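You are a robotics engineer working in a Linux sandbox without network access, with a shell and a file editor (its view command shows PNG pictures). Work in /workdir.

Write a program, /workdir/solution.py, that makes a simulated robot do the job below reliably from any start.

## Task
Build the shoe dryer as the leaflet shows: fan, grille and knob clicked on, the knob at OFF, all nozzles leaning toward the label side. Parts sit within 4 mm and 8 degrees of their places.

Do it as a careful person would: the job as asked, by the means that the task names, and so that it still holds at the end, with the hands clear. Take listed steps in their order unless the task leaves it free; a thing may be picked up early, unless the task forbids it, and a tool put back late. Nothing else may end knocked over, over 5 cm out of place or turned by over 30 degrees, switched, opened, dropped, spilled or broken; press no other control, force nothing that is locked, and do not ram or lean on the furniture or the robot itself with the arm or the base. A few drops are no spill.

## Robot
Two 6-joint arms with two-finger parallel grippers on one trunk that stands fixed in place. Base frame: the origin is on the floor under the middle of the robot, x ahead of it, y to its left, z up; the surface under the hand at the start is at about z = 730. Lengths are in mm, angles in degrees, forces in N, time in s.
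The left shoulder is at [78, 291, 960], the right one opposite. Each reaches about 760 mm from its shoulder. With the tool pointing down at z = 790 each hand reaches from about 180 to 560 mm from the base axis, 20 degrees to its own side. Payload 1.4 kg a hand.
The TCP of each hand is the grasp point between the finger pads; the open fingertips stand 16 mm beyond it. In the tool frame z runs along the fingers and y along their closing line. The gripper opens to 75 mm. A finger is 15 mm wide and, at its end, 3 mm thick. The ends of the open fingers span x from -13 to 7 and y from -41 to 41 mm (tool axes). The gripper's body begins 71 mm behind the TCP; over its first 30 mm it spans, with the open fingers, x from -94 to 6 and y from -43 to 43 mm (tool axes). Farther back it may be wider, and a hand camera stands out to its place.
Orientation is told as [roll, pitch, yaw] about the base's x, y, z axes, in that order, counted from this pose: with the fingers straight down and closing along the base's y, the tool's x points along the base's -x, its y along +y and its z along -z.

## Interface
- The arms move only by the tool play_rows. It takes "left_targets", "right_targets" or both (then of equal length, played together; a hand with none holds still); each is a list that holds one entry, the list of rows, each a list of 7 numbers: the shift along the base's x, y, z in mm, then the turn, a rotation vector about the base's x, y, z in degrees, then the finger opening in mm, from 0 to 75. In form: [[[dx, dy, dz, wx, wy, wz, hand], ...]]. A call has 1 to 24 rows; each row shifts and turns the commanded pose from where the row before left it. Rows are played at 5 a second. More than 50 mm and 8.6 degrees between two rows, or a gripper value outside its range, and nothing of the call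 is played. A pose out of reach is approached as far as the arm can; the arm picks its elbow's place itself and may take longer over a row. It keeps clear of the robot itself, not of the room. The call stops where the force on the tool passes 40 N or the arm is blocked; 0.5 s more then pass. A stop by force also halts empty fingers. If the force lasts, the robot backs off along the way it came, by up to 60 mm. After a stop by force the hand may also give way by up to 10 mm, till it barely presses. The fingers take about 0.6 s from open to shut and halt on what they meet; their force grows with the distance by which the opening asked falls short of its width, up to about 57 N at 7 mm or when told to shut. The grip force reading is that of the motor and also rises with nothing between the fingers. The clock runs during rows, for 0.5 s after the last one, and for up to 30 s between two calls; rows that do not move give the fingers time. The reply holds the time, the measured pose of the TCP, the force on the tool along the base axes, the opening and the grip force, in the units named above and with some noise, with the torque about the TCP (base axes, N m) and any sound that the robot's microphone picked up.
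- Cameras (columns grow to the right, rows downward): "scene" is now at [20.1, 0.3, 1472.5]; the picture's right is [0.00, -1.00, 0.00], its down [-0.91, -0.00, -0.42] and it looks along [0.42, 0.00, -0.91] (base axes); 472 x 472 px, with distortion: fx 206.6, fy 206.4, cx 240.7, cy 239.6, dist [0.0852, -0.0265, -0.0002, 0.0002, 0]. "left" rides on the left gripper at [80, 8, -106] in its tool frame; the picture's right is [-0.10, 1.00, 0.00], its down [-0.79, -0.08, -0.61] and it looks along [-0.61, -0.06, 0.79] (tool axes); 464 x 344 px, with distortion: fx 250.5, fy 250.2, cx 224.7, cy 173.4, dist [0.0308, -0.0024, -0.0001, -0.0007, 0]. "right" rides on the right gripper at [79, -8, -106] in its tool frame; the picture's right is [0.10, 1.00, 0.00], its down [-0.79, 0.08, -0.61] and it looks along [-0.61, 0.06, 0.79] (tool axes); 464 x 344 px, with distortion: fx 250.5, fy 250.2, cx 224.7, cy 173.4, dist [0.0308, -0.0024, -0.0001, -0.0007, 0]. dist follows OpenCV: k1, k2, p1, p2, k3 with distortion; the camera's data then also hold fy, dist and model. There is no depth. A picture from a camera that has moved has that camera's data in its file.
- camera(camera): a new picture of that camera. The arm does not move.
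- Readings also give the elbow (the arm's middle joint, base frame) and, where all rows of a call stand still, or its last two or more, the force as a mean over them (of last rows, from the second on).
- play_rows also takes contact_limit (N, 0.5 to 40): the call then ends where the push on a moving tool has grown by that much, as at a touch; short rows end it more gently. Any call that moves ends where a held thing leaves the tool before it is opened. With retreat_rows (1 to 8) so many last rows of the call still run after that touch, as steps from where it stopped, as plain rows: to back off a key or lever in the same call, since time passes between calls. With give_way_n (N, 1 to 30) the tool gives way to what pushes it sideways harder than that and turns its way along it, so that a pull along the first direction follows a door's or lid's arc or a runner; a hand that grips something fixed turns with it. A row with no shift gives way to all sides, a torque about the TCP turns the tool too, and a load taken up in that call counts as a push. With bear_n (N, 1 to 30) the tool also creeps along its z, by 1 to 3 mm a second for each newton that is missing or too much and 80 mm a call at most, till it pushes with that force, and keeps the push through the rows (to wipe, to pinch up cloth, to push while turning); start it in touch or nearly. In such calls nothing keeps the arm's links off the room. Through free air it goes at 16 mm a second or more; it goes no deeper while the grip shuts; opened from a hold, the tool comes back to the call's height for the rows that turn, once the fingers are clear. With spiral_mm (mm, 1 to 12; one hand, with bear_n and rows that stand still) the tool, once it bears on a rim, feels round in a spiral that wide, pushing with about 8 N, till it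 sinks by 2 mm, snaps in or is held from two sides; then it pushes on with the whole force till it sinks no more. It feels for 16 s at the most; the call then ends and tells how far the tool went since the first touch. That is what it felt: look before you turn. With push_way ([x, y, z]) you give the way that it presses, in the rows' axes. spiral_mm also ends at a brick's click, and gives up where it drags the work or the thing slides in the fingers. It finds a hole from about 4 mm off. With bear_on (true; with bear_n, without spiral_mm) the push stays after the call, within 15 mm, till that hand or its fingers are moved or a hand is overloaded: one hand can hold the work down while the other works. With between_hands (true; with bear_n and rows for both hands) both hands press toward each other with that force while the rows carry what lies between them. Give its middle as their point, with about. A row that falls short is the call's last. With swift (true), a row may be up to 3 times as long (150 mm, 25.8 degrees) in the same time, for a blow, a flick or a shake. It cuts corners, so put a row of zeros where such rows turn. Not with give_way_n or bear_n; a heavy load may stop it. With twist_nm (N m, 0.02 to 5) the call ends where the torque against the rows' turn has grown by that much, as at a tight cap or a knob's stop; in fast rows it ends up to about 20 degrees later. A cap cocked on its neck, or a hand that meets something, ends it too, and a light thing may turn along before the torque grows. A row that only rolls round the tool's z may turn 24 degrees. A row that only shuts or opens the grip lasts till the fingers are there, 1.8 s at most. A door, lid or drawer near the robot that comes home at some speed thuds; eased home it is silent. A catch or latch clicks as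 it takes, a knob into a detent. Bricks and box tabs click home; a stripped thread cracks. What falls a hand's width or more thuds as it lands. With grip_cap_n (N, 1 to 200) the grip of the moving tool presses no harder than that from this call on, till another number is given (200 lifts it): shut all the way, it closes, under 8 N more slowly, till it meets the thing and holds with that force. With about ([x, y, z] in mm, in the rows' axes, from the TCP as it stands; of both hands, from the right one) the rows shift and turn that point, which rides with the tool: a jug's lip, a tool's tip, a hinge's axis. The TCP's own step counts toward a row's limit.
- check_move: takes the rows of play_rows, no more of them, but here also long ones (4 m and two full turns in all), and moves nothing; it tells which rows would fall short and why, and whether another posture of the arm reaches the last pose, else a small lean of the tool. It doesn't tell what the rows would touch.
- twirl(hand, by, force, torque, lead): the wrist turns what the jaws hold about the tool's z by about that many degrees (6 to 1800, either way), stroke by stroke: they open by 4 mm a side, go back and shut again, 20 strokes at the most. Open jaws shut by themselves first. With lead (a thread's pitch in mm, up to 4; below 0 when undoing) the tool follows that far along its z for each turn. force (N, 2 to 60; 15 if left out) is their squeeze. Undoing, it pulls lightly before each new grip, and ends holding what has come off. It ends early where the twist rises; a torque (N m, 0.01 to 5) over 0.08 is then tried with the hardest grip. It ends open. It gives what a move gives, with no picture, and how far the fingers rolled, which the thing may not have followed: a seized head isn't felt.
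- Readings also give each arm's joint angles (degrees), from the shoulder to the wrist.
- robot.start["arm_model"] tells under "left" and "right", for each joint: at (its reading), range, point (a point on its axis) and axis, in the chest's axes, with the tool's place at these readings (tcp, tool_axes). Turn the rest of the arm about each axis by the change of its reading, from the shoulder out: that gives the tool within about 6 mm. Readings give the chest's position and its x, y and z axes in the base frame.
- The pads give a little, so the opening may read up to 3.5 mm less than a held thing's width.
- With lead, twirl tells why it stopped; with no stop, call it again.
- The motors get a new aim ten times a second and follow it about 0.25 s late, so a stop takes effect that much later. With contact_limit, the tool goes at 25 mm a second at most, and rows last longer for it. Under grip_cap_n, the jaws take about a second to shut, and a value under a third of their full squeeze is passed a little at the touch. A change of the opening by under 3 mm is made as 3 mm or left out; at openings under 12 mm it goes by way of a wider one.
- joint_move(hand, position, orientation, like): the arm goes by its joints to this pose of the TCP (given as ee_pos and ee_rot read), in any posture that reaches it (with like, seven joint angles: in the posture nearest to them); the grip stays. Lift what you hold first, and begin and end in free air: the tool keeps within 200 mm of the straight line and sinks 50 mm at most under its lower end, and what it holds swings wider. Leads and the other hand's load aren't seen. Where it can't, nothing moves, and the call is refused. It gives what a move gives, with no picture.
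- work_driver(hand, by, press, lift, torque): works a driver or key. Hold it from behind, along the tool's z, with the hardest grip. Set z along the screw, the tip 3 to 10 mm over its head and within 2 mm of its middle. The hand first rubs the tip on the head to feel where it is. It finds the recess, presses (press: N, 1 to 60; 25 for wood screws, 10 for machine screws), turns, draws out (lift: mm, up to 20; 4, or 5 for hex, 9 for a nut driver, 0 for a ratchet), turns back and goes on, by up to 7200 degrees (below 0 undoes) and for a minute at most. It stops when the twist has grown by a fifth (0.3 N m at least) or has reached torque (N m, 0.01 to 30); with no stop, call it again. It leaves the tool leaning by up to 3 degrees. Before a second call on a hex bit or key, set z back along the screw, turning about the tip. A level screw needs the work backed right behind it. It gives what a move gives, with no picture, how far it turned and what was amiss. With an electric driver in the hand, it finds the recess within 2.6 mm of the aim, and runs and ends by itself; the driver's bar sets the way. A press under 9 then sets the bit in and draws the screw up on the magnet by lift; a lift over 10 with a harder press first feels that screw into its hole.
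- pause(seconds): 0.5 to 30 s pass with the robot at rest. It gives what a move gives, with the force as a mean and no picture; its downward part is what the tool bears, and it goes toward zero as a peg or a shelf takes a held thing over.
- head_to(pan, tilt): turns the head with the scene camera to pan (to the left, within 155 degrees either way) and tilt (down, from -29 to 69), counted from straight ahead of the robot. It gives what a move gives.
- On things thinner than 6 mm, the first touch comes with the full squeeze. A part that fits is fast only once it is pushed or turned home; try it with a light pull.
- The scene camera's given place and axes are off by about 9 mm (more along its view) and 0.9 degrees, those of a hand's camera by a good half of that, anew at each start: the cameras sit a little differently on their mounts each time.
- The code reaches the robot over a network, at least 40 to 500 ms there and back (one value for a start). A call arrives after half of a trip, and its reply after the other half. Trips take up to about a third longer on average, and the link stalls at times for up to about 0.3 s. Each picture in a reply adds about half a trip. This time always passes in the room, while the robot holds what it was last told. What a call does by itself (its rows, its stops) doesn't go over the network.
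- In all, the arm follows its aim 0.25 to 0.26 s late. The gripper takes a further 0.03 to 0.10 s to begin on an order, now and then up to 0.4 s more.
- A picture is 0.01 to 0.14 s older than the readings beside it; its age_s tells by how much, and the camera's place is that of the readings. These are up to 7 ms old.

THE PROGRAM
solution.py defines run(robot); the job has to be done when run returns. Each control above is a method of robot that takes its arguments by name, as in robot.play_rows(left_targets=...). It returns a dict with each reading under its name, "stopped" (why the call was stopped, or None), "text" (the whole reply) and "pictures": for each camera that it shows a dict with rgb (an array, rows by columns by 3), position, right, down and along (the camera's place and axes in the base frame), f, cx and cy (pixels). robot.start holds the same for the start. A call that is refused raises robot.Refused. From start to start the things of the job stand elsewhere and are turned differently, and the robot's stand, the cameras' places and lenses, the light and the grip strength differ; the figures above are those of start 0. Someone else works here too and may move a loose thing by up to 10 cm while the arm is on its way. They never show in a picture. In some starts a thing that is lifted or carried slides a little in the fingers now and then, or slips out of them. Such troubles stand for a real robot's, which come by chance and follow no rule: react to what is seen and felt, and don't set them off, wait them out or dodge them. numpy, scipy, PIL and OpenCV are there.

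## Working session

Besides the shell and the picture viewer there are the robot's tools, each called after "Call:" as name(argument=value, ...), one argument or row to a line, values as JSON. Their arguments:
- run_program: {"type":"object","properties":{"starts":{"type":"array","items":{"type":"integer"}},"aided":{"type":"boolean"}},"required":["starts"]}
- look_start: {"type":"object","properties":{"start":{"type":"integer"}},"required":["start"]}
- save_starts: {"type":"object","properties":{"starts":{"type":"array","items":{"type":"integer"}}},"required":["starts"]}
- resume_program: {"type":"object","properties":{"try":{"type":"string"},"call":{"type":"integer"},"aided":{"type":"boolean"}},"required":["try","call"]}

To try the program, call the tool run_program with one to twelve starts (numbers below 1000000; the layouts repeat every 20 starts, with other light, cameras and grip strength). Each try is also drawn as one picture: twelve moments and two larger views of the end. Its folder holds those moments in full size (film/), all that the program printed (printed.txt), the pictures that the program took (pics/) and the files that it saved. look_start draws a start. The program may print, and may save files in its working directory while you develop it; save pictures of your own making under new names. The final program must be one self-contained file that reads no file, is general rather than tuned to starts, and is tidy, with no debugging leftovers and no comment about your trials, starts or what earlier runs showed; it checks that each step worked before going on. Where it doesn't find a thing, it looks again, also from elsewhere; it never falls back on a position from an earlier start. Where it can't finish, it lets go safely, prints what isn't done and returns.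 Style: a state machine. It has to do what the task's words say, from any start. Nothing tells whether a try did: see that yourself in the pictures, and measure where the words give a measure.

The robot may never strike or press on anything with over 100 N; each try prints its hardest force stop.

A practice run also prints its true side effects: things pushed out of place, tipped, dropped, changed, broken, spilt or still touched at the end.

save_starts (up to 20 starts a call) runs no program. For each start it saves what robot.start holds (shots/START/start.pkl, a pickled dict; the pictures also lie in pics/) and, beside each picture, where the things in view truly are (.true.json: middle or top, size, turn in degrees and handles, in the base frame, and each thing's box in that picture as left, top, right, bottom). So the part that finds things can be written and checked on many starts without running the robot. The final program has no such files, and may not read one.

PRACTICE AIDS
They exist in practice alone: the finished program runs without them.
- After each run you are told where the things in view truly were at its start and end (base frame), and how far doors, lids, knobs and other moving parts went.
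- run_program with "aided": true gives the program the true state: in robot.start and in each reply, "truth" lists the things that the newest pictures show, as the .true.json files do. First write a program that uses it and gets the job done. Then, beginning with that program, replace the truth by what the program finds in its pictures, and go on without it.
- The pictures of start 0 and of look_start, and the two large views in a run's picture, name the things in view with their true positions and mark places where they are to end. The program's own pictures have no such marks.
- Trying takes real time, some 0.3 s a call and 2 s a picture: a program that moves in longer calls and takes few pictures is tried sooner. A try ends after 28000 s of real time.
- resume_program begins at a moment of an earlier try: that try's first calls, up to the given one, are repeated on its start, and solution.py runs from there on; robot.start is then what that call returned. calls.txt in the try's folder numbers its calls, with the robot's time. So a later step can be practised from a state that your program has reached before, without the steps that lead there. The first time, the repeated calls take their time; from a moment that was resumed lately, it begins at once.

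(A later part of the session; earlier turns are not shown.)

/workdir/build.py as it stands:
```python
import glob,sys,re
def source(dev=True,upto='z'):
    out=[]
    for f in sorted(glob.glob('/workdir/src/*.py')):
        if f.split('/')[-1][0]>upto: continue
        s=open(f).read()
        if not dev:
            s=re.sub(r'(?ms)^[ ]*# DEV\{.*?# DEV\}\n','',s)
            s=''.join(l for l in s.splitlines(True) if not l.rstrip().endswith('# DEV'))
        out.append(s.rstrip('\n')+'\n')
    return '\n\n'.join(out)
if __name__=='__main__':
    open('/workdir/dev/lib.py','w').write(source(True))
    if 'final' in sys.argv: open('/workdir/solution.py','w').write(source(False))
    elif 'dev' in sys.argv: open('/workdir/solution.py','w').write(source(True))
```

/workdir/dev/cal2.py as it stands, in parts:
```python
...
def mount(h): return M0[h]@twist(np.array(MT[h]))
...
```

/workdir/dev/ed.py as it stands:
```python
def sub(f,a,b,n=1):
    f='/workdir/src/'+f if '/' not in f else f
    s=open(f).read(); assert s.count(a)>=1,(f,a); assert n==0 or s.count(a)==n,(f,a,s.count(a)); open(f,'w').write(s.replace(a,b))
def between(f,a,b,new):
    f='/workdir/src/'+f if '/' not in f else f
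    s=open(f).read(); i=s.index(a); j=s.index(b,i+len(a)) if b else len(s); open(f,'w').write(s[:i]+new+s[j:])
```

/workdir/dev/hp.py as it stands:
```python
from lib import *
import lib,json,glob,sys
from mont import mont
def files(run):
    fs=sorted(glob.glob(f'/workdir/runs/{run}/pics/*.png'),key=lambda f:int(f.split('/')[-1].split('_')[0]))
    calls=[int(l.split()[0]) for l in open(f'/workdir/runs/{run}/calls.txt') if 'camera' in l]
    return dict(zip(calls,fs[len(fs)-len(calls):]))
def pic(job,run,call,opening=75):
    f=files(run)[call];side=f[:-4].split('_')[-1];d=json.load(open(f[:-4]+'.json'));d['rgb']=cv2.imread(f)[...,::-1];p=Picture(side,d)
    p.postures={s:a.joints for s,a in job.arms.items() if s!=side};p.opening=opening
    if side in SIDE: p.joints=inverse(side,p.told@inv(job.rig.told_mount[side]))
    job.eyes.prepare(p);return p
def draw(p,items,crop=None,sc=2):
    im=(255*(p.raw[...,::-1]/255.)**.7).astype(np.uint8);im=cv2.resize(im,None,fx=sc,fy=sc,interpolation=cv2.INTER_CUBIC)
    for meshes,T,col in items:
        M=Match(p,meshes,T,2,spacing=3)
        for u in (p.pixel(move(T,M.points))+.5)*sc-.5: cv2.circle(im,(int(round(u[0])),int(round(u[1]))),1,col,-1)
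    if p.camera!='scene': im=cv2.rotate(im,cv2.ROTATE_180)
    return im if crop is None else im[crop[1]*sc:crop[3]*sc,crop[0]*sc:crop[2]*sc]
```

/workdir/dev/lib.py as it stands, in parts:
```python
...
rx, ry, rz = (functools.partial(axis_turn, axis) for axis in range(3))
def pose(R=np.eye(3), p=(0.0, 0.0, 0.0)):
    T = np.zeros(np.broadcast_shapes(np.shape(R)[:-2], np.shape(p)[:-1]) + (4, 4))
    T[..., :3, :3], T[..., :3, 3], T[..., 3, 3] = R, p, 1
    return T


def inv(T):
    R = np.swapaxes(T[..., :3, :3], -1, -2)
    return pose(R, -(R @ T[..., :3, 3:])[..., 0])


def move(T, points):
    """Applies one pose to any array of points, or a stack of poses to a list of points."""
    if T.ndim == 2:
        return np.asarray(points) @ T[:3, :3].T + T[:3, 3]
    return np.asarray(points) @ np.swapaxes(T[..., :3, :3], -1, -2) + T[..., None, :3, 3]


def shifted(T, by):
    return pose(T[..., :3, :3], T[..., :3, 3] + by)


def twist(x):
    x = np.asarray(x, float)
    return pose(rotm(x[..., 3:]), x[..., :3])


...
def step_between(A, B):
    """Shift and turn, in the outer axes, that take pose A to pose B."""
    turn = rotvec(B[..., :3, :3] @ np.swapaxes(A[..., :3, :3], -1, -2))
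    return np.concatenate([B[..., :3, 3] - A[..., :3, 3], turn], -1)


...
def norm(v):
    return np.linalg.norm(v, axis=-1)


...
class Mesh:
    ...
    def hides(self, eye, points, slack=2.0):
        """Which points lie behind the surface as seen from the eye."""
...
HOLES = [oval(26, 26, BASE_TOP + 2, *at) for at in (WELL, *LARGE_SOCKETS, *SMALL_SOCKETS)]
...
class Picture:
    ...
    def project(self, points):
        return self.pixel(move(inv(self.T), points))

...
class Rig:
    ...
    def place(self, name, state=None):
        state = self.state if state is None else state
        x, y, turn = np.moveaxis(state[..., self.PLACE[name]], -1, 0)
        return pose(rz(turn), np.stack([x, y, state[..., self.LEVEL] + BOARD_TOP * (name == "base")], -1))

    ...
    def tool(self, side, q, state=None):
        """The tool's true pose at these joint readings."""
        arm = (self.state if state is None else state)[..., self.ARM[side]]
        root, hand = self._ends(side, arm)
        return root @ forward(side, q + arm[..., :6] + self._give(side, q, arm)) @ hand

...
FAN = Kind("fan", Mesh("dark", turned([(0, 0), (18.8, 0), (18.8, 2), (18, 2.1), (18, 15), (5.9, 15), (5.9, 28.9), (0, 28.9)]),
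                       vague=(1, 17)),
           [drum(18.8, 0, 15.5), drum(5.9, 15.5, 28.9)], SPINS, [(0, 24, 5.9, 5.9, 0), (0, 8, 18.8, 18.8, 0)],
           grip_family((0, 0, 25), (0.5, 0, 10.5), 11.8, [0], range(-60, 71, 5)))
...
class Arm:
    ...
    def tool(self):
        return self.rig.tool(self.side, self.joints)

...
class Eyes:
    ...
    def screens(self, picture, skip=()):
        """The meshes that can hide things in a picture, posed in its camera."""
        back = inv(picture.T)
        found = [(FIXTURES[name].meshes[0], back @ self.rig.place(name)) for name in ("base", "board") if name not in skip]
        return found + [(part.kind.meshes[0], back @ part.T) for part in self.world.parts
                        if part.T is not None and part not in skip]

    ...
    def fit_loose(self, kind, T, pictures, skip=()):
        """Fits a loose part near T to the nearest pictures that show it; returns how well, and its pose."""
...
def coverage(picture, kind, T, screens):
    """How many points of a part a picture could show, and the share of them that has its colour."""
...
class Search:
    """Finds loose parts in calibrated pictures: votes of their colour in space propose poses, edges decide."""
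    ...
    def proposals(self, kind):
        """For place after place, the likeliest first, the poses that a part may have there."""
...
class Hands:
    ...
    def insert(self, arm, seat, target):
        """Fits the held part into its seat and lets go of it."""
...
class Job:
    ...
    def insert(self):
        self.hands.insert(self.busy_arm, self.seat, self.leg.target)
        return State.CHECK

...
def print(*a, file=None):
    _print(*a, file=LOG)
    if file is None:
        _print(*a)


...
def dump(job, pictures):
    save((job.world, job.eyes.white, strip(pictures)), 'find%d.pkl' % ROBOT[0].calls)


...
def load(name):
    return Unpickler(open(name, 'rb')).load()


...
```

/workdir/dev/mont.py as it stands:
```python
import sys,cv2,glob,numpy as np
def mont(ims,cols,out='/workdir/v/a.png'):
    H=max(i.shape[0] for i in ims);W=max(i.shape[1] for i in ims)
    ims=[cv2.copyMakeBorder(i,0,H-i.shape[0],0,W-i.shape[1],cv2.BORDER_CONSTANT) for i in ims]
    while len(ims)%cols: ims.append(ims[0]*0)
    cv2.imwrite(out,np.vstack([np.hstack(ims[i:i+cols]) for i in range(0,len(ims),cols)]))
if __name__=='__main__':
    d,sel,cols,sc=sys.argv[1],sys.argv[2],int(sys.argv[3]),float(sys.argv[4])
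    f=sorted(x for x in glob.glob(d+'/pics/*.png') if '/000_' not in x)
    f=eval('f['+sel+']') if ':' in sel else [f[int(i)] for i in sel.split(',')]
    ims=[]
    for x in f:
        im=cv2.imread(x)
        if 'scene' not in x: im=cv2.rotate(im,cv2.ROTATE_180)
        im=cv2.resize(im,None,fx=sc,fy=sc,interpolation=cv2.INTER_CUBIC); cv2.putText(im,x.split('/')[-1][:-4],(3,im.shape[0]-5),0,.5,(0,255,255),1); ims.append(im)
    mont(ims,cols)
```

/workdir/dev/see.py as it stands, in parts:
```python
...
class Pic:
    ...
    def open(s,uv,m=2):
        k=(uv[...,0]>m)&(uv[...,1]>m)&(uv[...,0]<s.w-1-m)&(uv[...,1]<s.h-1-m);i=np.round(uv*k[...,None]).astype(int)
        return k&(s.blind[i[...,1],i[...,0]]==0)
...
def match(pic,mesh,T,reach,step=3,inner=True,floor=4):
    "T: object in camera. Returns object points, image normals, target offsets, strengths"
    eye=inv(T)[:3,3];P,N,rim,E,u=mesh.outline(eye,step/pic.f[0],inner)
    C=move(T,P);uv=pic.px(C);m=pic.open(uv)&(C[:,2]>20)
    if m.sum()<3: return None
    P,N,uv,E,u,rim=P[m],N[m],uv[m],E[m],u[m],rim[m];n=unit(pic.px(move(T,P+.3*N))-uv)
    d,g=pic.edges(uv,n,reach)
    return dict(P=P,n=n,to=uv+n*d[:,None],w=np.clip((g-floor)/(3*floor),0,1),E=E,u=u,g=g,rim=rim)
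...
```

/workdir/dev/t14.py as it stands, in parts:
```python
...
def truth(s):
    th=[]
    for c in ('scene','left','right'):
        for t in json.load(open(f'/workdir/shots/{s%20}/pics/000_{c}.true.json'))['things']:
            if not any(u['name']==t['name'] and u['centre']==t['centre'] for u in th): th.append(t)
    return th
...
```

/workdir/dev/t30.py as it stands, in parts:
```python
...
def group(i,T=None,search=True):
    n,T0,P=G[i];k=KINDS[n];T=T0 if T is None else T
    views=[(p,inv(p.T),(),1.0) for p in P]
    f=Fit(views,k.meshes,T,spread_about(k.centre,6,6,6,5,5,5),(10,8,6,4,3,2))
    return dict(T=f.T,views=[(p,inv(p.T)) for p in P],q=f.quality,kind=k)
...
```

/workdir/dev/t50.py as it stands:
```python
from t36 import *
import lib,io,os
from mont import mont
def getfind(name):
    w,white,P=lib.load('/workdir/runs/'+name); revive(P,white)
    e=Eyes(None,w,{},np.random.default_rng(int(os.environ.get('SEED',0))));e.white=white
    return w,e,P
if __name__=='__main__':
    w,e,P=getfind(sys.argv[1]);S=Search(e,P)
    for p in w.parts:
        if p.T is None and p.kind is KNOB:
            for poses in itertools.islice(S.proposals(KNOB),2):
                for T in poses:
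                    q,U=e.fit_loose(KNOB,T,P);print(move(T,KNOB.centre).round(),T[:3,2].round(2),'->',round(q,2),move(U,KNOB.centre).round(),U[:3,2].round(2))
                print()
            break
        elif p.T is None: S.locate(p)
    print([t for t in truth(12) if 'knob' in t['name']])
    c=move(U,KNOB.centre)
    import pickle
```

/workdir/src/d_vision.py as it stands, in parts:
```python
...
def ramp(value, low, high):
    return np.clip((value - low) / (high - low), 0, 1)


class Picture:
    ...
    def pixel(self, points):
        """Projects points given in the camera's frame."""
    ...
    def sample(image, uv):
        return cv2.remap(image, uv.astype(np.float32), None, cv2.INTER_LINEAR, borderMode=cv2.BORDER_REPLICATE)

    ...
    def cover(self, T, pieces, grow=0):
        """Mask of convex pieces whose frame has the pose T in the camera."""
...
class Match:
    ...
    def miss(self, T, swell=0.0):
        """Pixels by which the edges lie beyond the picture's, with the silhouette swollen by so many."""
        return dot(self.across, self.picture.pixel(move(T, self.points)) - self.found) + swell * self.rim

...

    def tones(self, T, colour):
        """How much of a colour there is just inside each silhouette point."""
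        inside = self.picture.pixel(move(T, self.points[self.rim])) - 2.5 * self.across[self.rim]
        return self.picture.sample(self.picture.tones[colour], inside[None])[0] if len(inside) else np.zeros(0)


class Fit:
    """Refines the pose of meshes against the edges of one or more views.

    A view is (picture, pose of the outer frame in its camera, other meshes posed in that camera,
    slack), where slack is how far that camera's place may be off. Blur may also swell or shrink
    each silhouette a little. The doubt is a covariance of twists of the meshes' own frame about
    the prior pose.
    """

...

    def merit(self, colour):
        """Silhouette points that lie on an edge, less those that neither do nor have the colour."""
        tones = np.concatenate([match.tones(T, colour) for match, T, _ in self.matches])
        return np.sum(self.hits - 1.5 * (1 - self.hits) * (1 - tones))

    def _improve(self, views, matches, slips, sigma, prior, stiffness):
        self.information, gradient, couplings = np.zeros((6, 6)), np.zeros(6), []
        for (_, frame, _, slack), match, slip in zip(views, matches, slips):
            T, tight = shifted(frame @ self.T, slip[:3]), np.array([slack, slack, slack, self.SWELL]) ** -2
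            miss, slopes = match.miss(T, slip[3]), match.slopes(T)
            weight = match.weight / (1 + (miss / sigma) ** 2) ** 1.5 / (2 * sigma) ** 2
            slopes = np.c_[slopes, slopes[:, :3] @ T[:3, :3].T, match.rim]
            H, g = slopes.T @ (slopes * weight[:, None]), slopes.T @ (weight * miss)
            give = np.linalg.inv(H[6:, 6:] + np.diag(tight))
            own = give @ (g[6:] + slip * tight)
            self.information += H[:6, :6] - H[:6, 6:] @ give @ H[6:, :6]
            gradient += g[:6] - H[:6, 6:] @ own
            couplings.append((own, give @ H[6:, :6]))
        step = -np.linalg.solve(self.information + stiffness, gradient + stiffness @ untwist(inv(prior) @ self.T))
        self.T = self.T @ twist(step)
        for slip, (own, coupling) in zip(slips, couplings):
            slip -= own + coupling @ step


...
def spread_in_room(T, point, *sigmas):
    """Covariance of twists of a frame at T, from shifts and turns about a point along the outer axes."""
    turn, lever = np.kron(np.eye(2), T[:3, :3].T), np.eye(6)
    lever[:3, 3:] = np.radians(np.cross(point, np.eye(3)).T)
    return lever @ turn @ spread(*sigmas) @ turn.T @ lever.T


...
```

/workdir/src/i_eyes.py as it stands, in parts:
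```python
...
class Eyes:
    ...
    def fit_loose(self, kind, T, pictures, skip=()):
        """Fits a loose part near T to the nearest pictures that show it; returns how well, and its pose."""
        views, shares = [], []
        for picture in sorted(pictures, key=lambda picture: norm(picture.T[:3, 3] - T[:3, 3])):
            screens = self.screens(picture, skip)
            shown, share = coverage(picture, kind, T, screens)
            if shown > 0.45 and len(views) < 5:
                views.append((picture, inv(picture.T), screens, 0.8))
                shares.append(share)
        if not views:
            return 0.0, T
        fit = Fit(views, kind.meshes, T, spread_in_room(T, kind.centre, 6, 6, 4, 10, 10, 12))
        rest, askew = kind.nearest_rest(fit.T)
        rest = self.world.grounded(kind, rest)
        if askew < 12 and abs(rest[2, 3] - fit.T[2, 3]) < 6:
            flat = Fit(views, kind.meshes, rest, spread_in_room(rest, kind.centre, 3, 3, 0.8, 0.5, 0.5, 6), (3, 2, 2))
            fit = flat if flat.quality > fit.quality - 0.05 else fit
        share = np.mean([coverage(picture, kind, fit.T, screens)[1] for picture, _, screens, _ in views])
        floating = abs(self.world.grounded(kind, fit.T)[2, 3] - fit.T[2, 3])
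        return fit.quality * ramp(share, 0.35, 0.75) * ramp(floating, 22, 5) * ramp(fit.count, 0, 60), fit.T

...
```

View /workdir/v/a.png

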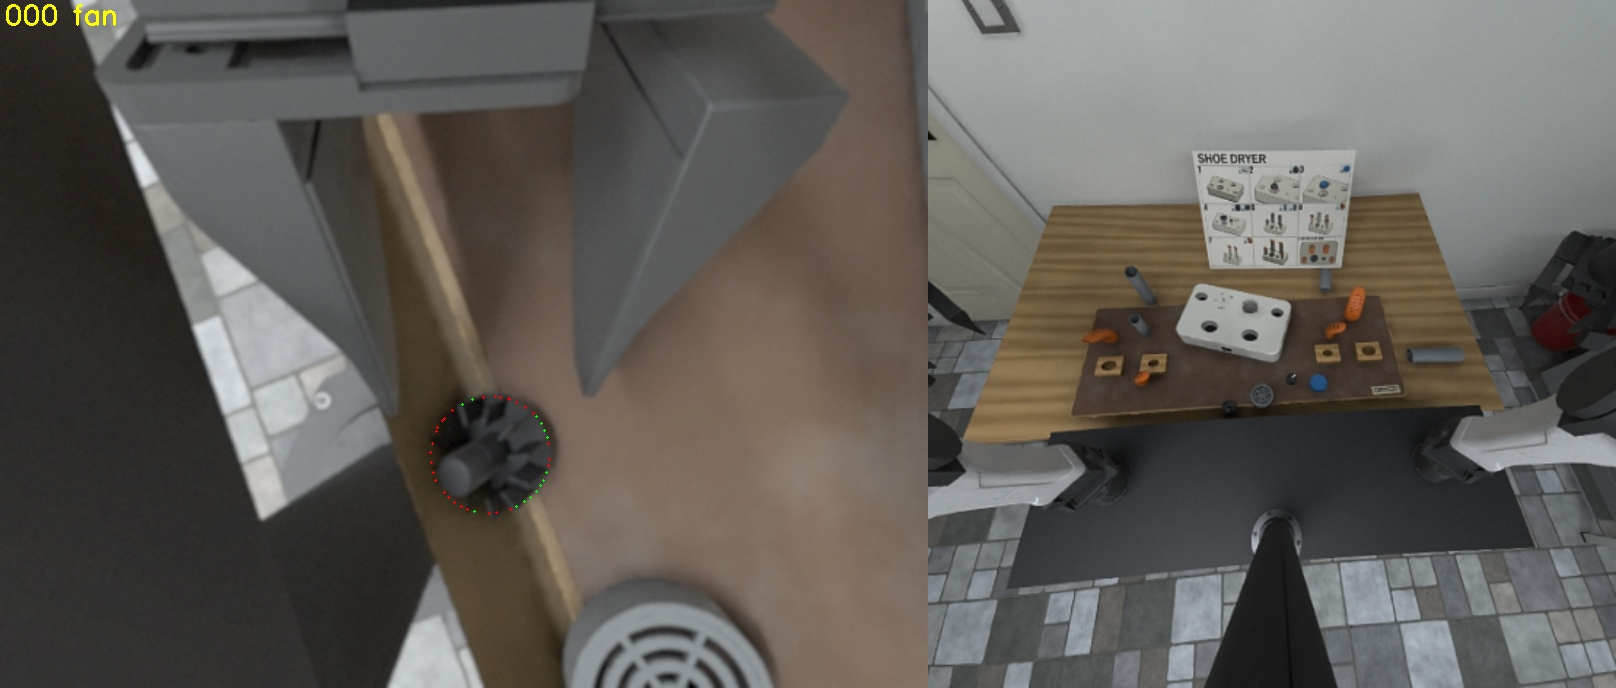

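```bash
cd /workdir; cat src/i_find.py; cat dev/t51.py; cat src/g_world.py | sed -n 1,95p
```

```text
# ---------------------------------------------------------------- finding parts

LINE_CONTRAST = 0.3
KNOB_LINE = box(np.linspace(-1.05, 1.05, 4), np.linspace(1.35, 12.35, 17), [0])


def behind_base(rig, eye, points):
    """Which points the base hides from an eye."""
    back = inv(rig.place("base"))
    eye, rays = move(back, eye), move(back, points) - move(back, eye)
    crossings = (np.array([(-139, -84, 0), (139, 84, BASE_TOP - 1)]) - eye)[:, None] / np.where(abs(rays) < 1e-6, 1e-6, rays)
    return np.maximum(crossings.min(0).max(-1), 0) < np.minimum(crossings.max(0).min(-1), 1)


def coverage(picture, kind, T, screens):
    """How many points of a part a picture could show, and the share of them that has its colour."""
    points = move(inv(picture.T) @ T, kind.skin)
    uv = picture.pixel(points)
    shown = picture.sees(uv) & (points[:, 2] > 20)
    for mesh, place in screens:
        back = inv(place)
        shown[shown] = ~mesh.hides(back[:3, 3], move(back, points[shown]))
    return shown.mean(), picture.sample(picture.tones[kind.colour], uv[None])[0][shown].sum() / max(shown.sum(), 1)


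def line_turn(picture, T):
    """Fits a blurred white bar to a knob's top; returns how far that bar is turned from the knob's y axis."""
    v, u = np.nonzero(picture.cover(inv(picture.T) @ T, [oval(11, 11, KNOB.height)]) > picture.blind)
    pixels, light = np.c_[u, v], picture.bright[v, u]

    def misfit(guess):
        x, y, turn, blur = guess
        spots = picture.project(move(T @ pose(rz(turn), (x, y, KNOB.height)), KNOB_LINE))
        model = np.c_[np.exp(-0.5 * (norm(pixels[:, None] - spots) / blur) ** 2).sum(1), np.ones(len(light))]
        return np.r_[(model @ np.linalg.lstsq(model, light, rcond=None)[0] - light) / 0.05, x, y, turn / 10]

    return least_squares(misfit, [0, 0, 0, 1.2], loss="soft_l1", x_scale=[1, 1, 5, 0.5]).x[2] if len(light) > 120 else 0.0


def with_line(T, pictures):
    """A knob's pose turned so that its y axis lies along the white line on its top, and that line's contrast."""
    turns, excess, weights = np.arange(-180, 180, 2), 0.0, 0.0
    rays = move(T, np.linspace((0, 3.5, KNOB.height), (0, 10, KNOB.height), 9) @ rz(-turns))
    for picture in pictures:
        eye, uv = move(inv(T), picture.T[:3, 3]) - KNOB.height * UP, picture.project(rays)
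        shown = picture.sees(uv)
        if angle_between(eye, UP) < 74 and shown.mean() > 0.7:
            light, weight = picture.sample(picture.bright, uv), eye[2] / norm(eye) ** 3
            excess = excess + weight * ((light - np.median(light)) * shown).mean(1) / (np.median(light) + 0.1)
            weights += weight
    contrast = np.max(excess) / weights if weights else 0.0
    if contrast < LINE_CONTRAST:
        return T, contrast
    peak = np.maximum(excess - excess.max() / 2, 0) * (abs((turns - turns[excess.argmax()] + 180) % 360 - 180) < 40)
    T = T @ pose(rz(heading(peak @ rz(turns)[:, :2, 0])))
    turn = line_turn(min(pictures, key=lambda picture: norm(picture.T[:3, 3] - T[:3, 3])), T)
    print('    line', round(contrast, 2), heading(peak @ rz(turns)[:, :2, 0]).round(1), round(turn, 1), file=LOG)  # DEV
    return T @ pose(rz(turn)), contrast


class Search:
    """Finds loose parts in calibrated pictures: votes of their colour in space propose poses, edges decide."""

    CELL = 5.0
    LOW = np.array([160.0, -660.0, TABLE_LEVEL - 3])
    SHAPE = (132, 264, 31)
    COLOURS = ("dark", "orange", "blue")

    def __init__(self, eyes, pictures):
        self.eyes, self.world, self.rng, self.pictures = eyes, eyes.world, eyes.rng, pictures
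        cells = self.LOW + self.CELL * np.indices(self.SHAPE).reshape(3, -1).T
        self.cells = cells[(cells[:, 2] > self.world.ground(cells) - 3) & (self.world.table.distance(cells) < 10)]
        hits, misses = np.zeros((len(self.cells), 3)), np.zeros(len(self.cells))
        for picture in sorted(pictures, key=lambda picture: picture.camera != "scene"):
            shown, tones, plain = self._tones(picture)
            hits[shown] += tones * np.where(plain[:, None], 1, (0.15, 0.7, 0.7))
            misses[shown] += 1 - tones.max(1)
            alive = misses < 2.8
            self.cells, hits, misses = self.cells[alive], hits[alive], misses[alive]
        self.index = tuple(np.round((self.cells - self.LOW) / self.CELL).astype(int).T)
        self.low = abs(self.cells[:, 2] - self.world.ground(self.cells) - 10) < 2.6
        self.votes = np.zeros((3, *self.SHAPE), np.float32)
        self.votes[(slice(None), *self.index)] = hits.T / (hits.max(1) + 2.5 * misses + 0.3)
        for _, T, hull in self.world.solids(["board", "base"]):
            self._clear(T, hull)

    def _tones(self, picture):
        """The cells that a picture shows, their tones there, and whether the ground behind them is plain."""
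        rig, back = self.world.rig, inv(picture.T)
        known = [move(part.T, hull.verts) for part in self.world.parts if part.T is not None for hull in part.kind.hulls]
        points = move(back, self.cells)
        shown = np.flatnonzero((points[:, 2] > 40) & (abs(points[:, :2]).max(1) < 1.3 * points[:, 2]))
        uv = picture.pixel(points[shown])
        inside = picture.sees(uv)
        shown, (u, v) = shown[inside], np.round(uv[inside]).astype(int).T
        free = (picture.cover(back, known)[v, u] == 0) & ~behind_base(rig, picture.T[:3, 3], self.cells[shown])
        shown, u, v = shown[free], u[free], v[free]
        base = back @ rig.place("base")
        busy = picture.cover(base, [FIXTURES["base"].hulls[0].verts], 2) > picture.cover(base, [rounded(135, 80, 20, BASE_TOP)])
        busy |= (picture.cover(base, HOLES) | picture.cover(back @ rig.place("leaflet"), [LEAFLET_CORNERS.reshape(-1, 3)])) > 0
        plain = ~busy[v, u] & (self.world.table.distance(picture.on_level(np.c_[u, v], rig.level) + UP) < -4)
        return shown, np.dstack([picture.tones[colour] for colour in self.COLOURS])[v, u], plain

    def _clear(self, T, hull):
        corners = move(T, hull.verts)
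        near = np.flatnonzero(((self.cells > corners.min(0) - 5) & (self.cells < corners.max(0) + 5)).all(1))
        near = near[hull.distance(move(inv(T), self.cells[near])) < 4]
        self.votes[(slice(None), *(index[near] for index in self.index))] = 0

    def _scores(self, kind, poses, count=None):
        volume = self.votes[self.COLOURS.index(kind.colour)]
        places = (np.moveaxis((move(poses, points[:count]) - self.LOW) / self.CELL, -1, 0) for points in (kind.skin, kind.halo))
        skin, halo = (ndimage.map_coordinates(volume, at, order=1, mode="nearest") for at in places)
        return skin.mean(-1) - 0.9 * halo.mean(-1)

    def _refine(self, kind, T):
        """The best pose on the ground near T, tilted only where that pays."""
        best = np.zeros((1, 6))
        for scale in (1, 0.7, 0.45, 0.25):
            tilting = self.rng.random((200, 1)) < 0.4
            noise = self.rng.normal(size=(200, 6)) * scale * np.where(tilting, (4, 4, 0, 14, 14, 8), (5, 5, 0, 0, 0, 14))
            steps = np.vstack([best, best[self.rng.integers(len(best), size=200)] + noise])
            poses = self.world.grounded(kind, stepped(T @ pose(p=kind.centre), steps) @ pose(p=-kind.centre))
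            scores = self._scores(kind, poses) - 0.03 * np.tanh(norm(steps[:, 3:5]) / 6)
            order = np.argsort(-scores)
            best = steps[order[:8]]
        return scores[order[0]], poses[order[0]]

    def spots(self, colour, gap, count):
        """Places just over the ground where a colour has more votes than all around, the clearest first."""
        volume = self.votes[self.COLOURS.index(colour)]
        contrast = ndimage.uniform_filter(volume, (3, 3, 1)) - ndimage.uniform_filter(volume, (19, 19, 1))
        contrast = contrast[self.index] * self.low
        spots, found = self.cells[contrast > 0.25][np.argsort(-contrast[contrast > 0.25])], []
        while len(spots) and len(found) < count:
            found.append(spots[0])
            spots = spots[norm(spots - spots[0]) > gap]
        return np.reshape(found, (-1, 3))

    def proposals(self, kind):
        """For place after place, the likeliest first, the poses that a part may have there."""
        spots = self.spots(kind.colour, 6, 400)
        spots[:, 2] = self.world.ground(spots)
        spins = [SPINS[:1 if len(kind.alike) > 4 and abs(rest[2, 2]) > 0.99 else None] @ rest for rest in kind.rests]
        poses = (pose(p=spots)[:, None] @ np.concatenate(spins)).reshape(-1, 4, 4)
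        scores, centres = self._scores(kind, poses, 28), move(poses, [kind.centre])[:, 0]
        while len(poses) and scores.max() > 0.2:
            near = norm(centres - centres[scores.argmax()]) < 12 + kind.radius / 2
            local = self.world.grounded(kind, poses[near])
            merits, found = self._scores(kind, local), []
            for wanted in [*np.unique(np.round(local[:, 2, :3], 2), axis=0), None, None]:
                choice = merits if wanted is None else np.where(norm(local[:, 2, :3] - wanted) < 0.1, merits, -9)
                if choice.max() > -9:
                    T = local[choice.argmax()]
                    found.append(self._refine(kind, T))
                    merits[kind.same(local, T, 99, 50)] = -9
            found.sort(key=lambda entry: -entry[0])
            yield [T for i, (score, T) in enumerate(found)
                   if score > max(found[0][0] - 0.2, 0.2) and not any(kind.same(U, T, 6, 15) for _, U in found[:i])]
            poses, scores, centres = poses[~near], scores[~near], centres[~near]

    def _shaken(self, kind, best):
        """Tries to better a middling fit, given as quality and pose, from poses turned about the part's middle."""
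        tilt, spin = np.degrees(9 / np.array([kind.radius, abs(kind.verts[:, 0]).max()]))
        for step in self.rng.normal(size=(30, 6)) * (1, 1, 1, tilt, tilt, spin):
            if not 0.3 < best[0] < 0.85:
                break
            start = best[1] @ pose(rotm(step[3:]), kind.centre + step[:3]) @ pose(p=-kind.centre)
            other = self.eyes.fit_loose(kind, start, self.pictures)
            best = other if other[0] > best[0] + 0.02 else best
        return best

    def locate(self, part):
        """Gives a part the best pose that the pictures bear out, if there is one."""
        kind, results = part.kind, [(0, None)]
        for poses in itertools.islice(self.proposals(kind), 4):
            fits = [self.eyes.fit_loose(kind, T, self.pictures) for T in poses]
            results.append(self._shaken(kind, max([(0, None), *fits], key=lambda fit: fit[0])))
            if results[-1][0] > 0.7:
                break
        quality, T = max(results, key=lambda fit: fit[0])
        print('   ', kind.name, [round(float(r[0]), 2) for r in results[1:]], None if T is None else move(T, kind.centre).round(), file=LOG)  # DEV
        if quality > 0.52:
            part.T = T
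            for hull in kind.hulls:
                self._clear(T, hull)
from t50 import *
for a in sys.argv[1:]:
    w,e,P=getfind(a);t=time.time();S=Search(e,P);print('==',a)
    for p in w.parts:
        if p.T is None: S.locate(p)
    print(round(time.time()-t,1));report(w,int(a.split('/')[0].split('start')[1]))
# ---------------------------------------------------------------- keeping clear


class World:
    """The table, the fixtures and the parts, as obstacles."""

    REACH = 60.0

    def __init__(self, rig):
        self.rig, self.parts, self.table = rig, [], None
        self.unknown_below = TABLE_LEVEL + 150

    def solids(self, skip=()):
        """Every obstacle as (owner, pose, hull)."""
        found = [("trunk", np.eye(4), hull) for hull in (TRUNK, *SHOULDERS)]
        for name, fixture in FIXTURES.items():
            T = self.rig.place(name)
            found += [(name, T, hull) for hull in fixture.hulls]
        found += [(part, part.T, hull) for part in self.parts if part.T is not None for hull in part.kind.hulls]
        return [solid for solid in found if solid[0] not in skip]

    def carry_fitted(self):
        """Keeps the fitted parts on the base as its estimated place changes."""
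        for part in self.parts:
            if part.fitted is not None:
                part.T = self.rig.place("base") @ part.fitted

    def ground(self, points):
        """Height of what a loose part would rest on under points: the table, the board, a holder or the base."""
        on_board, on_base = (move(inv(self.rig.place(name)), points)[..., :2] for name in ("board", "base"))
        height = BOARD_TOP * (abs(on_board) < BOARD_SIZE).all(-1)
        near = (abs(on_board[..., 1] - BLOCKS[0][1]) < 25)
        for x, y, a, b in BLOCKS:
            on_block = near & (abs(on_board[..., 0] - x) < 31)
            height[on_block] = np.where(norm((on_board[on_block] - (x, y)) / (a + 5, b + 5)) < 1, BLOCK_TOP - SPIGOT, BLOCK_TOP)
        height[(abs(on_base) < (137, 82)).all(-1)] = BOARD_TOP + BASE_TOP
        return self.rig.level + height

    def grounded(self, kind, T):
        """Poses raised or lowered till the part touches the ground."""
        corners = move(T, kind.corners)
        return shifted(T, (self.ground(corners) - corners[..., 2]).max(-1)[..., None] * UP)

    def room(self, centres, radii, solids, floor=None):
        """For each set of spheres, the gap to the nearest obstacle; gaps over REACH are not told apart."""
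        floor = self.rig.level if floor is None else floor
        gaps = np.minimum((centres[..., 2] - radii).min(-1) - floor, self.REACH)
        lows, highs = (centres - radii[:, None]).min(-2), (centres + radii[:, None]).max(-2)
        for owner, T, hull in solids:
            corners = move(T, hull.verts)
            low, high = corners.min(0), corners.max(0)
            sets = np.flatnonzero(np.maximum(low - highs, lows - high).max(-1) < gaps)
            if len(sets):
                apart = np.maximum(low - centres[sets], centres[sets] - high).max(-1) - radii
                rows, columns = np.nonzero(apart < gaps[sets, None])
                points = move(inv(T), centres[sets[rows], columns])
                distance = hull.distance(points)
                if owner == "base":
                    distance = base_distance(points, distance)
                np.minimum.at(gaps, sets[rows], distance - radii[columns])
        return gaps

    def clearance(self, side, tools, opening, solids, load=None):
        """Gap between the obstacles and an arm at these tool poses, with a load's spheres in the tool frame."""
        spheres = gripper_spheres(opening)
        centres, radii = self.rig.links(side, self.rig.aim(side, tools, rough=True))
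        centres, radii = [move(tools, spheres[..., :3]), centres[:, 3:]], [GRIPPER_BEADS[:, 3], radii[3:]]
        if load is not None:
            centres.append(move(tools, load[:, :3]))
            radii.append(load[:, 3])
        guard = TRUNK.distance(move(tools, GUARDED)).min(-1) - 4
        return np.minimum(self.room(np.concatenate(centres, 1), np.concatenate(radii), solids), guard)

    def headroom(self, tools):
        """How far a gripper stays above the height that parts not yet found may have."""
        spheres = gripper_spheres(FULL_OPENING)
        return (move(tools, spheres[:, :3])[..., 2] - spheres[:, 3]).min(-1) - self.unknown_below

    def in_sight(self, eyes, target, solids):
        """Which eyes have a free line to the target."""
        line = target + (eyes - target)[:, None] * np.linspace(0.12, 1, 16)[:, None]
        gaps = np.full(len(eyes), np.inf)
        for _, T, hull in solids:
            gaps = np.minimum(gaps, hull.distance(move(inv(T), line)).min(-1))
        return gaps > 4


def base_distance(points, to_box):
    """Adds the well, its rim and the knob's shaft to the distance from the base's box."""
    from_well, height = norm(points[:, :2] - WELL), points[:, 2]
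    rim = np.maximum(abs(from_well - 24) - 1.5, height - WELL_RIM)
    shaft = np.maximum(norm(points[:, :2] - KNOB_SHAFT) - 3, height - BASE_TOP - 11)
    return np.minimum(np.minimum(rim, shaft), np.maximum(to_box, 22.8 - from_well))
```

```bash
cd /workdir/dev; cat t50.py; cat > t57.py <<'E'
from t50 import *
from hp import draw,mont
w,e,P=getfind(sys.argv[1]);c=np.array([211.,104,752]);k=FAN
S=Search(e,P)
res=[]
for tilt in (0,15,29,45):
  for hd in (180,):
    T=pose(rz(hd)@ry(tilt));T=shifted(T,c-move(T,k.centre));q,U=e.fit_loose(k,T,P);print(tilt,round(q,2),move(U,k.centre).round(),U[:3,2].round(2));res.append((q,U))
for poses in itertools.islice(S.proposals(k),1):
  for T in poses:
    q,U=e.fit_loose(k,T,P);print('prop',move(T,k.centre).round(),T[:3,2].round(2),round(q,2),move(U,k.centre).round(),U[:3,2].round(2))
q,U=max(res,key=lambda r:r[0]);ims=[]
for p in sorted(P,key=lambda p:norm(p.T[:3,3]-c)):
    sh,_=coverage(p,k,U,e.screens(p))
    if sh>.45 and len(ims)<6:
        u=p.project(c);u=u if p.camera=='scene' else np.array([p.width,p.height])-u;x,y=np.clip(u-35,0,[p.width-70,p.height-70]).astype(int)
        ims.append(draw(p,[(k.meshes,inv(p.T)@U,(0,255,0))],(x,y,x+70,y+70),6));print(norm(p.T[:3,3]-c).round())
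mont(ims,3)
E
python3 t57.py 041_start22/find224.pkl
```

```text
from t36 import *
import lib,io,os
from mont import mont
def getfind(name):
    w,white,P=lib.load('/workdir/runs/'+name); revive(P,white)
    e=Eyes(None,w,{},np.random.default_rng(int(os.environ.get('SEED',0))));e.white=white
    return w,e,P
if __name__=='__main__':
    w,e,P=getfind(sys.argv[1]);S=Search(e,P)
    for p in w.parts:
        if p.T is None and p.kind is KNOB:
            for poses in itertools.islice(S.proposals(KNOB),2):
                for T in poses:
                    q,U=e.fit_loose(KNOB,T,P);print(move(T,KNOB.centre).round(),T[:3,2].round(2),'->',round(q,2),move(U,KNOB.centre).round(),U[:3,2].round(2))
                print()
            break
        elif p.T is None: S.locate(p)
    print([t for t in truth(12) if 'knob' in t['name']])
    c=move(U,KNOB.centre)
    import pickle
0 0.21 [212. 107. 751.] [-0.07 -0.01  1.  ]
15 0.36 [214. 106. 751.] [-0.36  0.06  0.93]
29 0.54 [215. 107. 752.] [-0.5   0.03  0.87]
45 0.4 [213. 106. 750.] [-0.67 -0.02  0.74]
prop [221. 106. 749.] [1.   0.04 0.  ] 0.26 [221. 107. 749.] [1.   0.02 0.02]
prop [217. 106. 753.] [-0.27  0.02  0.96] 0.4 [220. 106. 755.] [-0.  0.  1.]
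prop [216. 106. 746.] [-0.21  0.03 -0.98] 0.47 [214. 105. 744.] [-0.37  0.04 -0.93]
prop [212. 103. 752.] [ 0.07 -1.    0.  ] 0.24 [213. 103. 750.] [ 0.1  -0.99  0.04]
300.0
353.0
400.0
464.0
540.0
746.0
```

View /workdir/v/a.png

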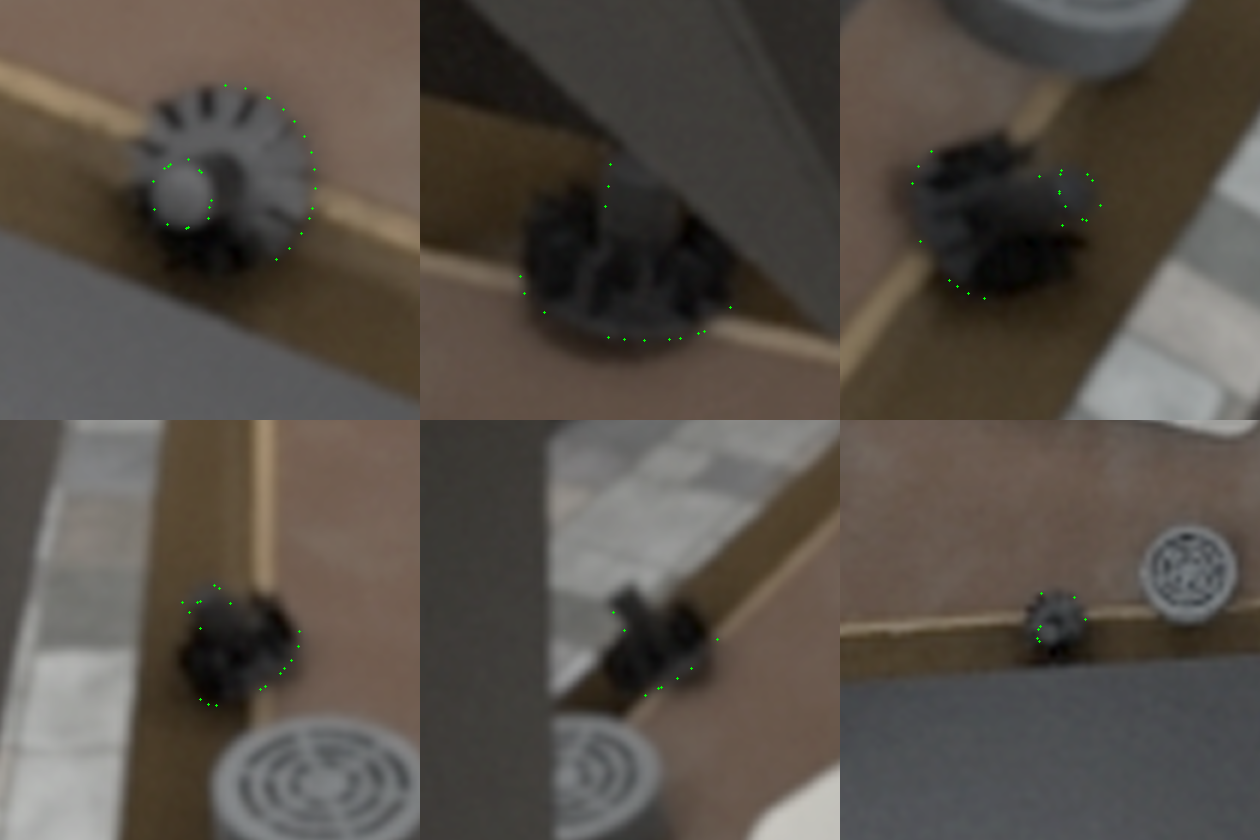

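```bash
cd /workdir/dev; python3 - <<'E'
from t14 import *
import collections
D=collections.defaultdict(list)
for s in range(20):
    for t in truth(s):
        D[t['name']].append((s,t['tilt']))
for k,v in D.items(): print(k,[(s,t) for s,t in v if t>2])
E
cat > t58.py <<'E'
from hp import *
import re,pickle
out=[]
for run in sys.argv[1:]:
    lines=open(f'/workdir/runs/{run}/log.txt').read().split('\n');F=files(run)
    for i,l in enumerate(lines):
        m=re.match(r'(\d+) (INSERT|PUT_DOWN) ',l)
        if not m: continue
        n=int(m.group(1));job=lib.load(f'/workdir/runs/{run}/state{n}.pkl')
        old=next((x for x in lines[i:i+4] if x.startswith('    hold')),None)
        if old is None: continue
        arm=job.busy_arm;c=min(k for k in F if k>n);p=pic(job,run,c,arm.width)
        out.append((run,n,c))
print(len(out));pickle.dump(out,open('holds.pkl','wb'))
E
python3 t58.py 041_start20 041_start21 041_start23 041_start25 041_start27; cat ed.py
```

```text
white dryer base []
blue air filter [(1, 26), (14, 23), (15, 19), (16, 21), (19, 26)]
short air tube [(2, 90), (9, 90), (13, 90), (16, 90), (17, 90)]
small orange nozzle [(0, 66), (5, 76), (11, 66), (17, 66)]
large orange nozzle [(0, 62), (3, 67), (7, 64), (9, 9), (10, 128), (11, 62), (13, 70), (14, 63), (16, 52), (16, 71), (17, 128), (19, 128)]
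long air tube [(0, 90), (2, 90), (16, 90), (18, 90), (19, 90)]
black fan rotor [(2, 29), (17, 23)]
grey fan grille [(0, 17), (4, 18), (8, 20), (16, 16), (19, 18)]
black timer knob [(6, 87), (12, 37), (17, 85)]
brown work board []
76
def sub(f,a,b,n=1):
    f='/workdir/src/'+f if '/' not in f else f
    s=open(f).read(); assert s.count(a)>=1,(f,a); assert n==0 or s.count(a)==n,(f,a,s.count(a)); open(f,'w').write(s.replace(a,b))
def between(f,a,b,new):
    f='/workdir/src/'+f if '/' not in f else f
    s=open(f).read(); i=s.index(a); j=s.index(b,i+len(a)) if b else len(s); open(f,'w').write(s[:i]+new+s[j:])
```

```bash
cd /workdir/dev; cat > /tmp/e1.py <<'E'
import sys; sys.path.insert(0,'/workdir/dev')
from ed import *
between('d_vision.py','    def tones(self, T, colour):','class Fit:','''    def merits(self, T, swell, mesh):
        """For each point, how far it speaks for the pose or against it, and its share among points that crowd together.

        A point on an edge speaks for it. One off an edge speaks against it, the more so where the
        outer silhouette has the wrong colour inside, or the mesh's own colour outside.
        """
        if not len(self.points):
            return np.zeros(0), np.zeros(0)
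        uv, eye = self.picture.pixel(move(T, self.points)), inv(T)[:3, 3]
        beside = np.c_[self.across, np.zeros(len(uv))] @ T[:3, :3] * norm(self.points - eye)[:, None] * 2.5 / self.picture.focal[0]
        outer = self.rim & ~mesh.hides(eye, eye + 3 * (self.points + beside - eye))
        inside, outside = self.picture.sample(self.picture.tones[mesh.colour], uv + np.multiply.outer((-2.5, 2.5), self.across))
        hits = ramp(self.weight, 0, 0.3) * ramp(abs(self.miss(T, swell)), 1.3, 0.6)
        against = np.where(outer, 0.5 + 1.2 * (1 - inside) + 0.7 * outside * (mesh.colour != "dark"), 0.3)
        return hits - (1 - hits) * against, 1 / np.exp(-0.5 * (norm(uv[:, None] - uv) / 1.2) ** 2).sum(1)


''')
between('d_vision.py','    def merit(self, colour):','    def _improve','''    def merit(self, mesh):
        """How many edge points of a mesh speak for the pose more than against it, and how many there are."""
        merits, shares = np.hstack([match.merits(T, swell, mesh) for match, T, swell in self.matches])
        return merits @ shares, shares.sum()

''')
sub('i_eyes.py','''        return fit.quality * ramp(share, 0.35, 0.75) * ramp(floating, 22, 5) * ramp(fit.count, 0, 60), fit.T''',
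'''        likely = ramp(floating, 22, 5) * (0.6 if kind is FAN and fit.T[2, 2] < -0.4 else 1)
        return fit.quality * ramp(share, 0.35, 0.75) * ramp(fit.count, 0, 50) * likely, fit.T''')
E
python3 /tmp/e1.py; cd ..; python3 build.py; cd dev
cat > t59.py <<'E'
from hp import *
import pickle,time
# exhaustive search for the best pose under the new merit
out={}
for run,n,c in pickle.load(open('holds.pkl','rb'))[int(sys.argv[1])::2]:
    job=lib.load(f'/workdir/runs/{run}/state{n}.pkl');arm=job.busy_arm;p=pic(job,run,c,arm.width);hold=arm.held;kind=hold.part.kind;rig=job.rig
    type(arm).joints=property(lambda s,q=p.joints:q)
    back=inv(rig.mount[arm.side]);masked=copy.copy(p);own=p.cover(back@hold.T,[h.verts for h in kind.hulls],grow=4)
    masked.blind=p.blind|(p.cover(inv(p.T)@rig.place('base'),HOLES,grow=2)>own)
    views,pads,down=[(masked,back,(),.01)],move(inv(hold.T),(0,0,9)),-arm.tool[2,:3]*(1,0,1)
    near=spread_in_room(hold.T,pads,.7,.3,.7,1,2,1);f0=Fit(views,kind.meshes,hold.T,near);rng=np.random.default_rng(0)
    wide=near+spread_in_room(hold.T,pads,4,0,4,1,10,1);slid=shifted(hold.T,np.array([[0],[2.5],[5],[7.5],[10]])*down)
    starts=slid[rng.integers(5,size=50)]@twist(rng.multivariate_normal(np.zeros(6),wide/3,50,method='eigh'))
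    fits=[Fit(views,kind.meshes,s,wide,prior=slid[1]) for s in [*slid,*starts]]
    m=[f.merit(kind.meshes[0]) for f in fits];i=np.argmax([x[0] for x in m]);m0=f0.merit(kind.meshes[0])
    d=lambda T:step_between(hold.T@pose(p=pads),T@pose(p=pads))
    print(run[-2:],n,kind.name,np.round(m0,1),d(f0.T).round(1),'best',np.round(m[i],1),d(fits[i].T).round(1),'***' if m[i][0]>m0[0]+3 else '',flush=True)
    out[run,n]=(f0.T,fits[i].T,m0,m[i])
pickle.dump(out,open(f'holdbest{sys.argv[1]}.pkl','wb'))
E
(OMP_NUM_THREADS=1 python3 t59.py 0 > /tmp/o0.txt &  OMP_NUM_THREADS=1 python3 t59.py 1 > /tmp/o1.txt; wait); cat /tmp/o0.txt /tmp/o1.txt | sort -n -k1,1 -k2,2 | tr -s ' '
```

```text
Traceback (most recent call last):
  File "/workdir/dev/t59.py", line 17, in <module>
    print(run[-2:],n,kind.name,np.round(m0,1),d(f0.T).round(1),'best',np.round(m[i],1),d(fits[i].T).round(1),'***' if m[i][0]>m0[0]+3 else '',flush=True)
    ~~~~~^^^^^^^^^^^^^^^^^^^^^^^^^^^^^^^^^^^^^^^^^^^^^^^^^^^^^^^^^^^^^^^^^^^^^^^^^^^^^^^^^^^^^^^^^^^^^^^^^^^^^^^^^^^^^^^^^^^^^^^^^^^^^^^^^^^^^^^^^^^^^^^^
TypeError: print() got an unexpected keyword argument 'flush'
Traceback (most recent call last):
  File "/workdir/dev/t59.py", line 17, in <module>
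    print(run[-2:],n,kind.name,np.round(m0,1),d(f0.T).round(1),'best',np.round(m[i],1),d(fits[i].T).round(1),'***' if m[i][0]>m0[0]+3 else '',flush=True)
    ~~~~~^^^^^^^^^^^^^^^^^^^^^^^^^^^^^^^^^^^^^^^^^^^^^^^^^^^^^^^^^^^^^^^^^^^^^^^^^^^^^^^^^^^^^^^^^^^^^^^^^^^^^^^^^^^^^^^^^^^^^^^^^^^^^^^^^^^^^^^^^^^^^^^^
TypeError: print() got an unexpected keyword argument 'flush'
```

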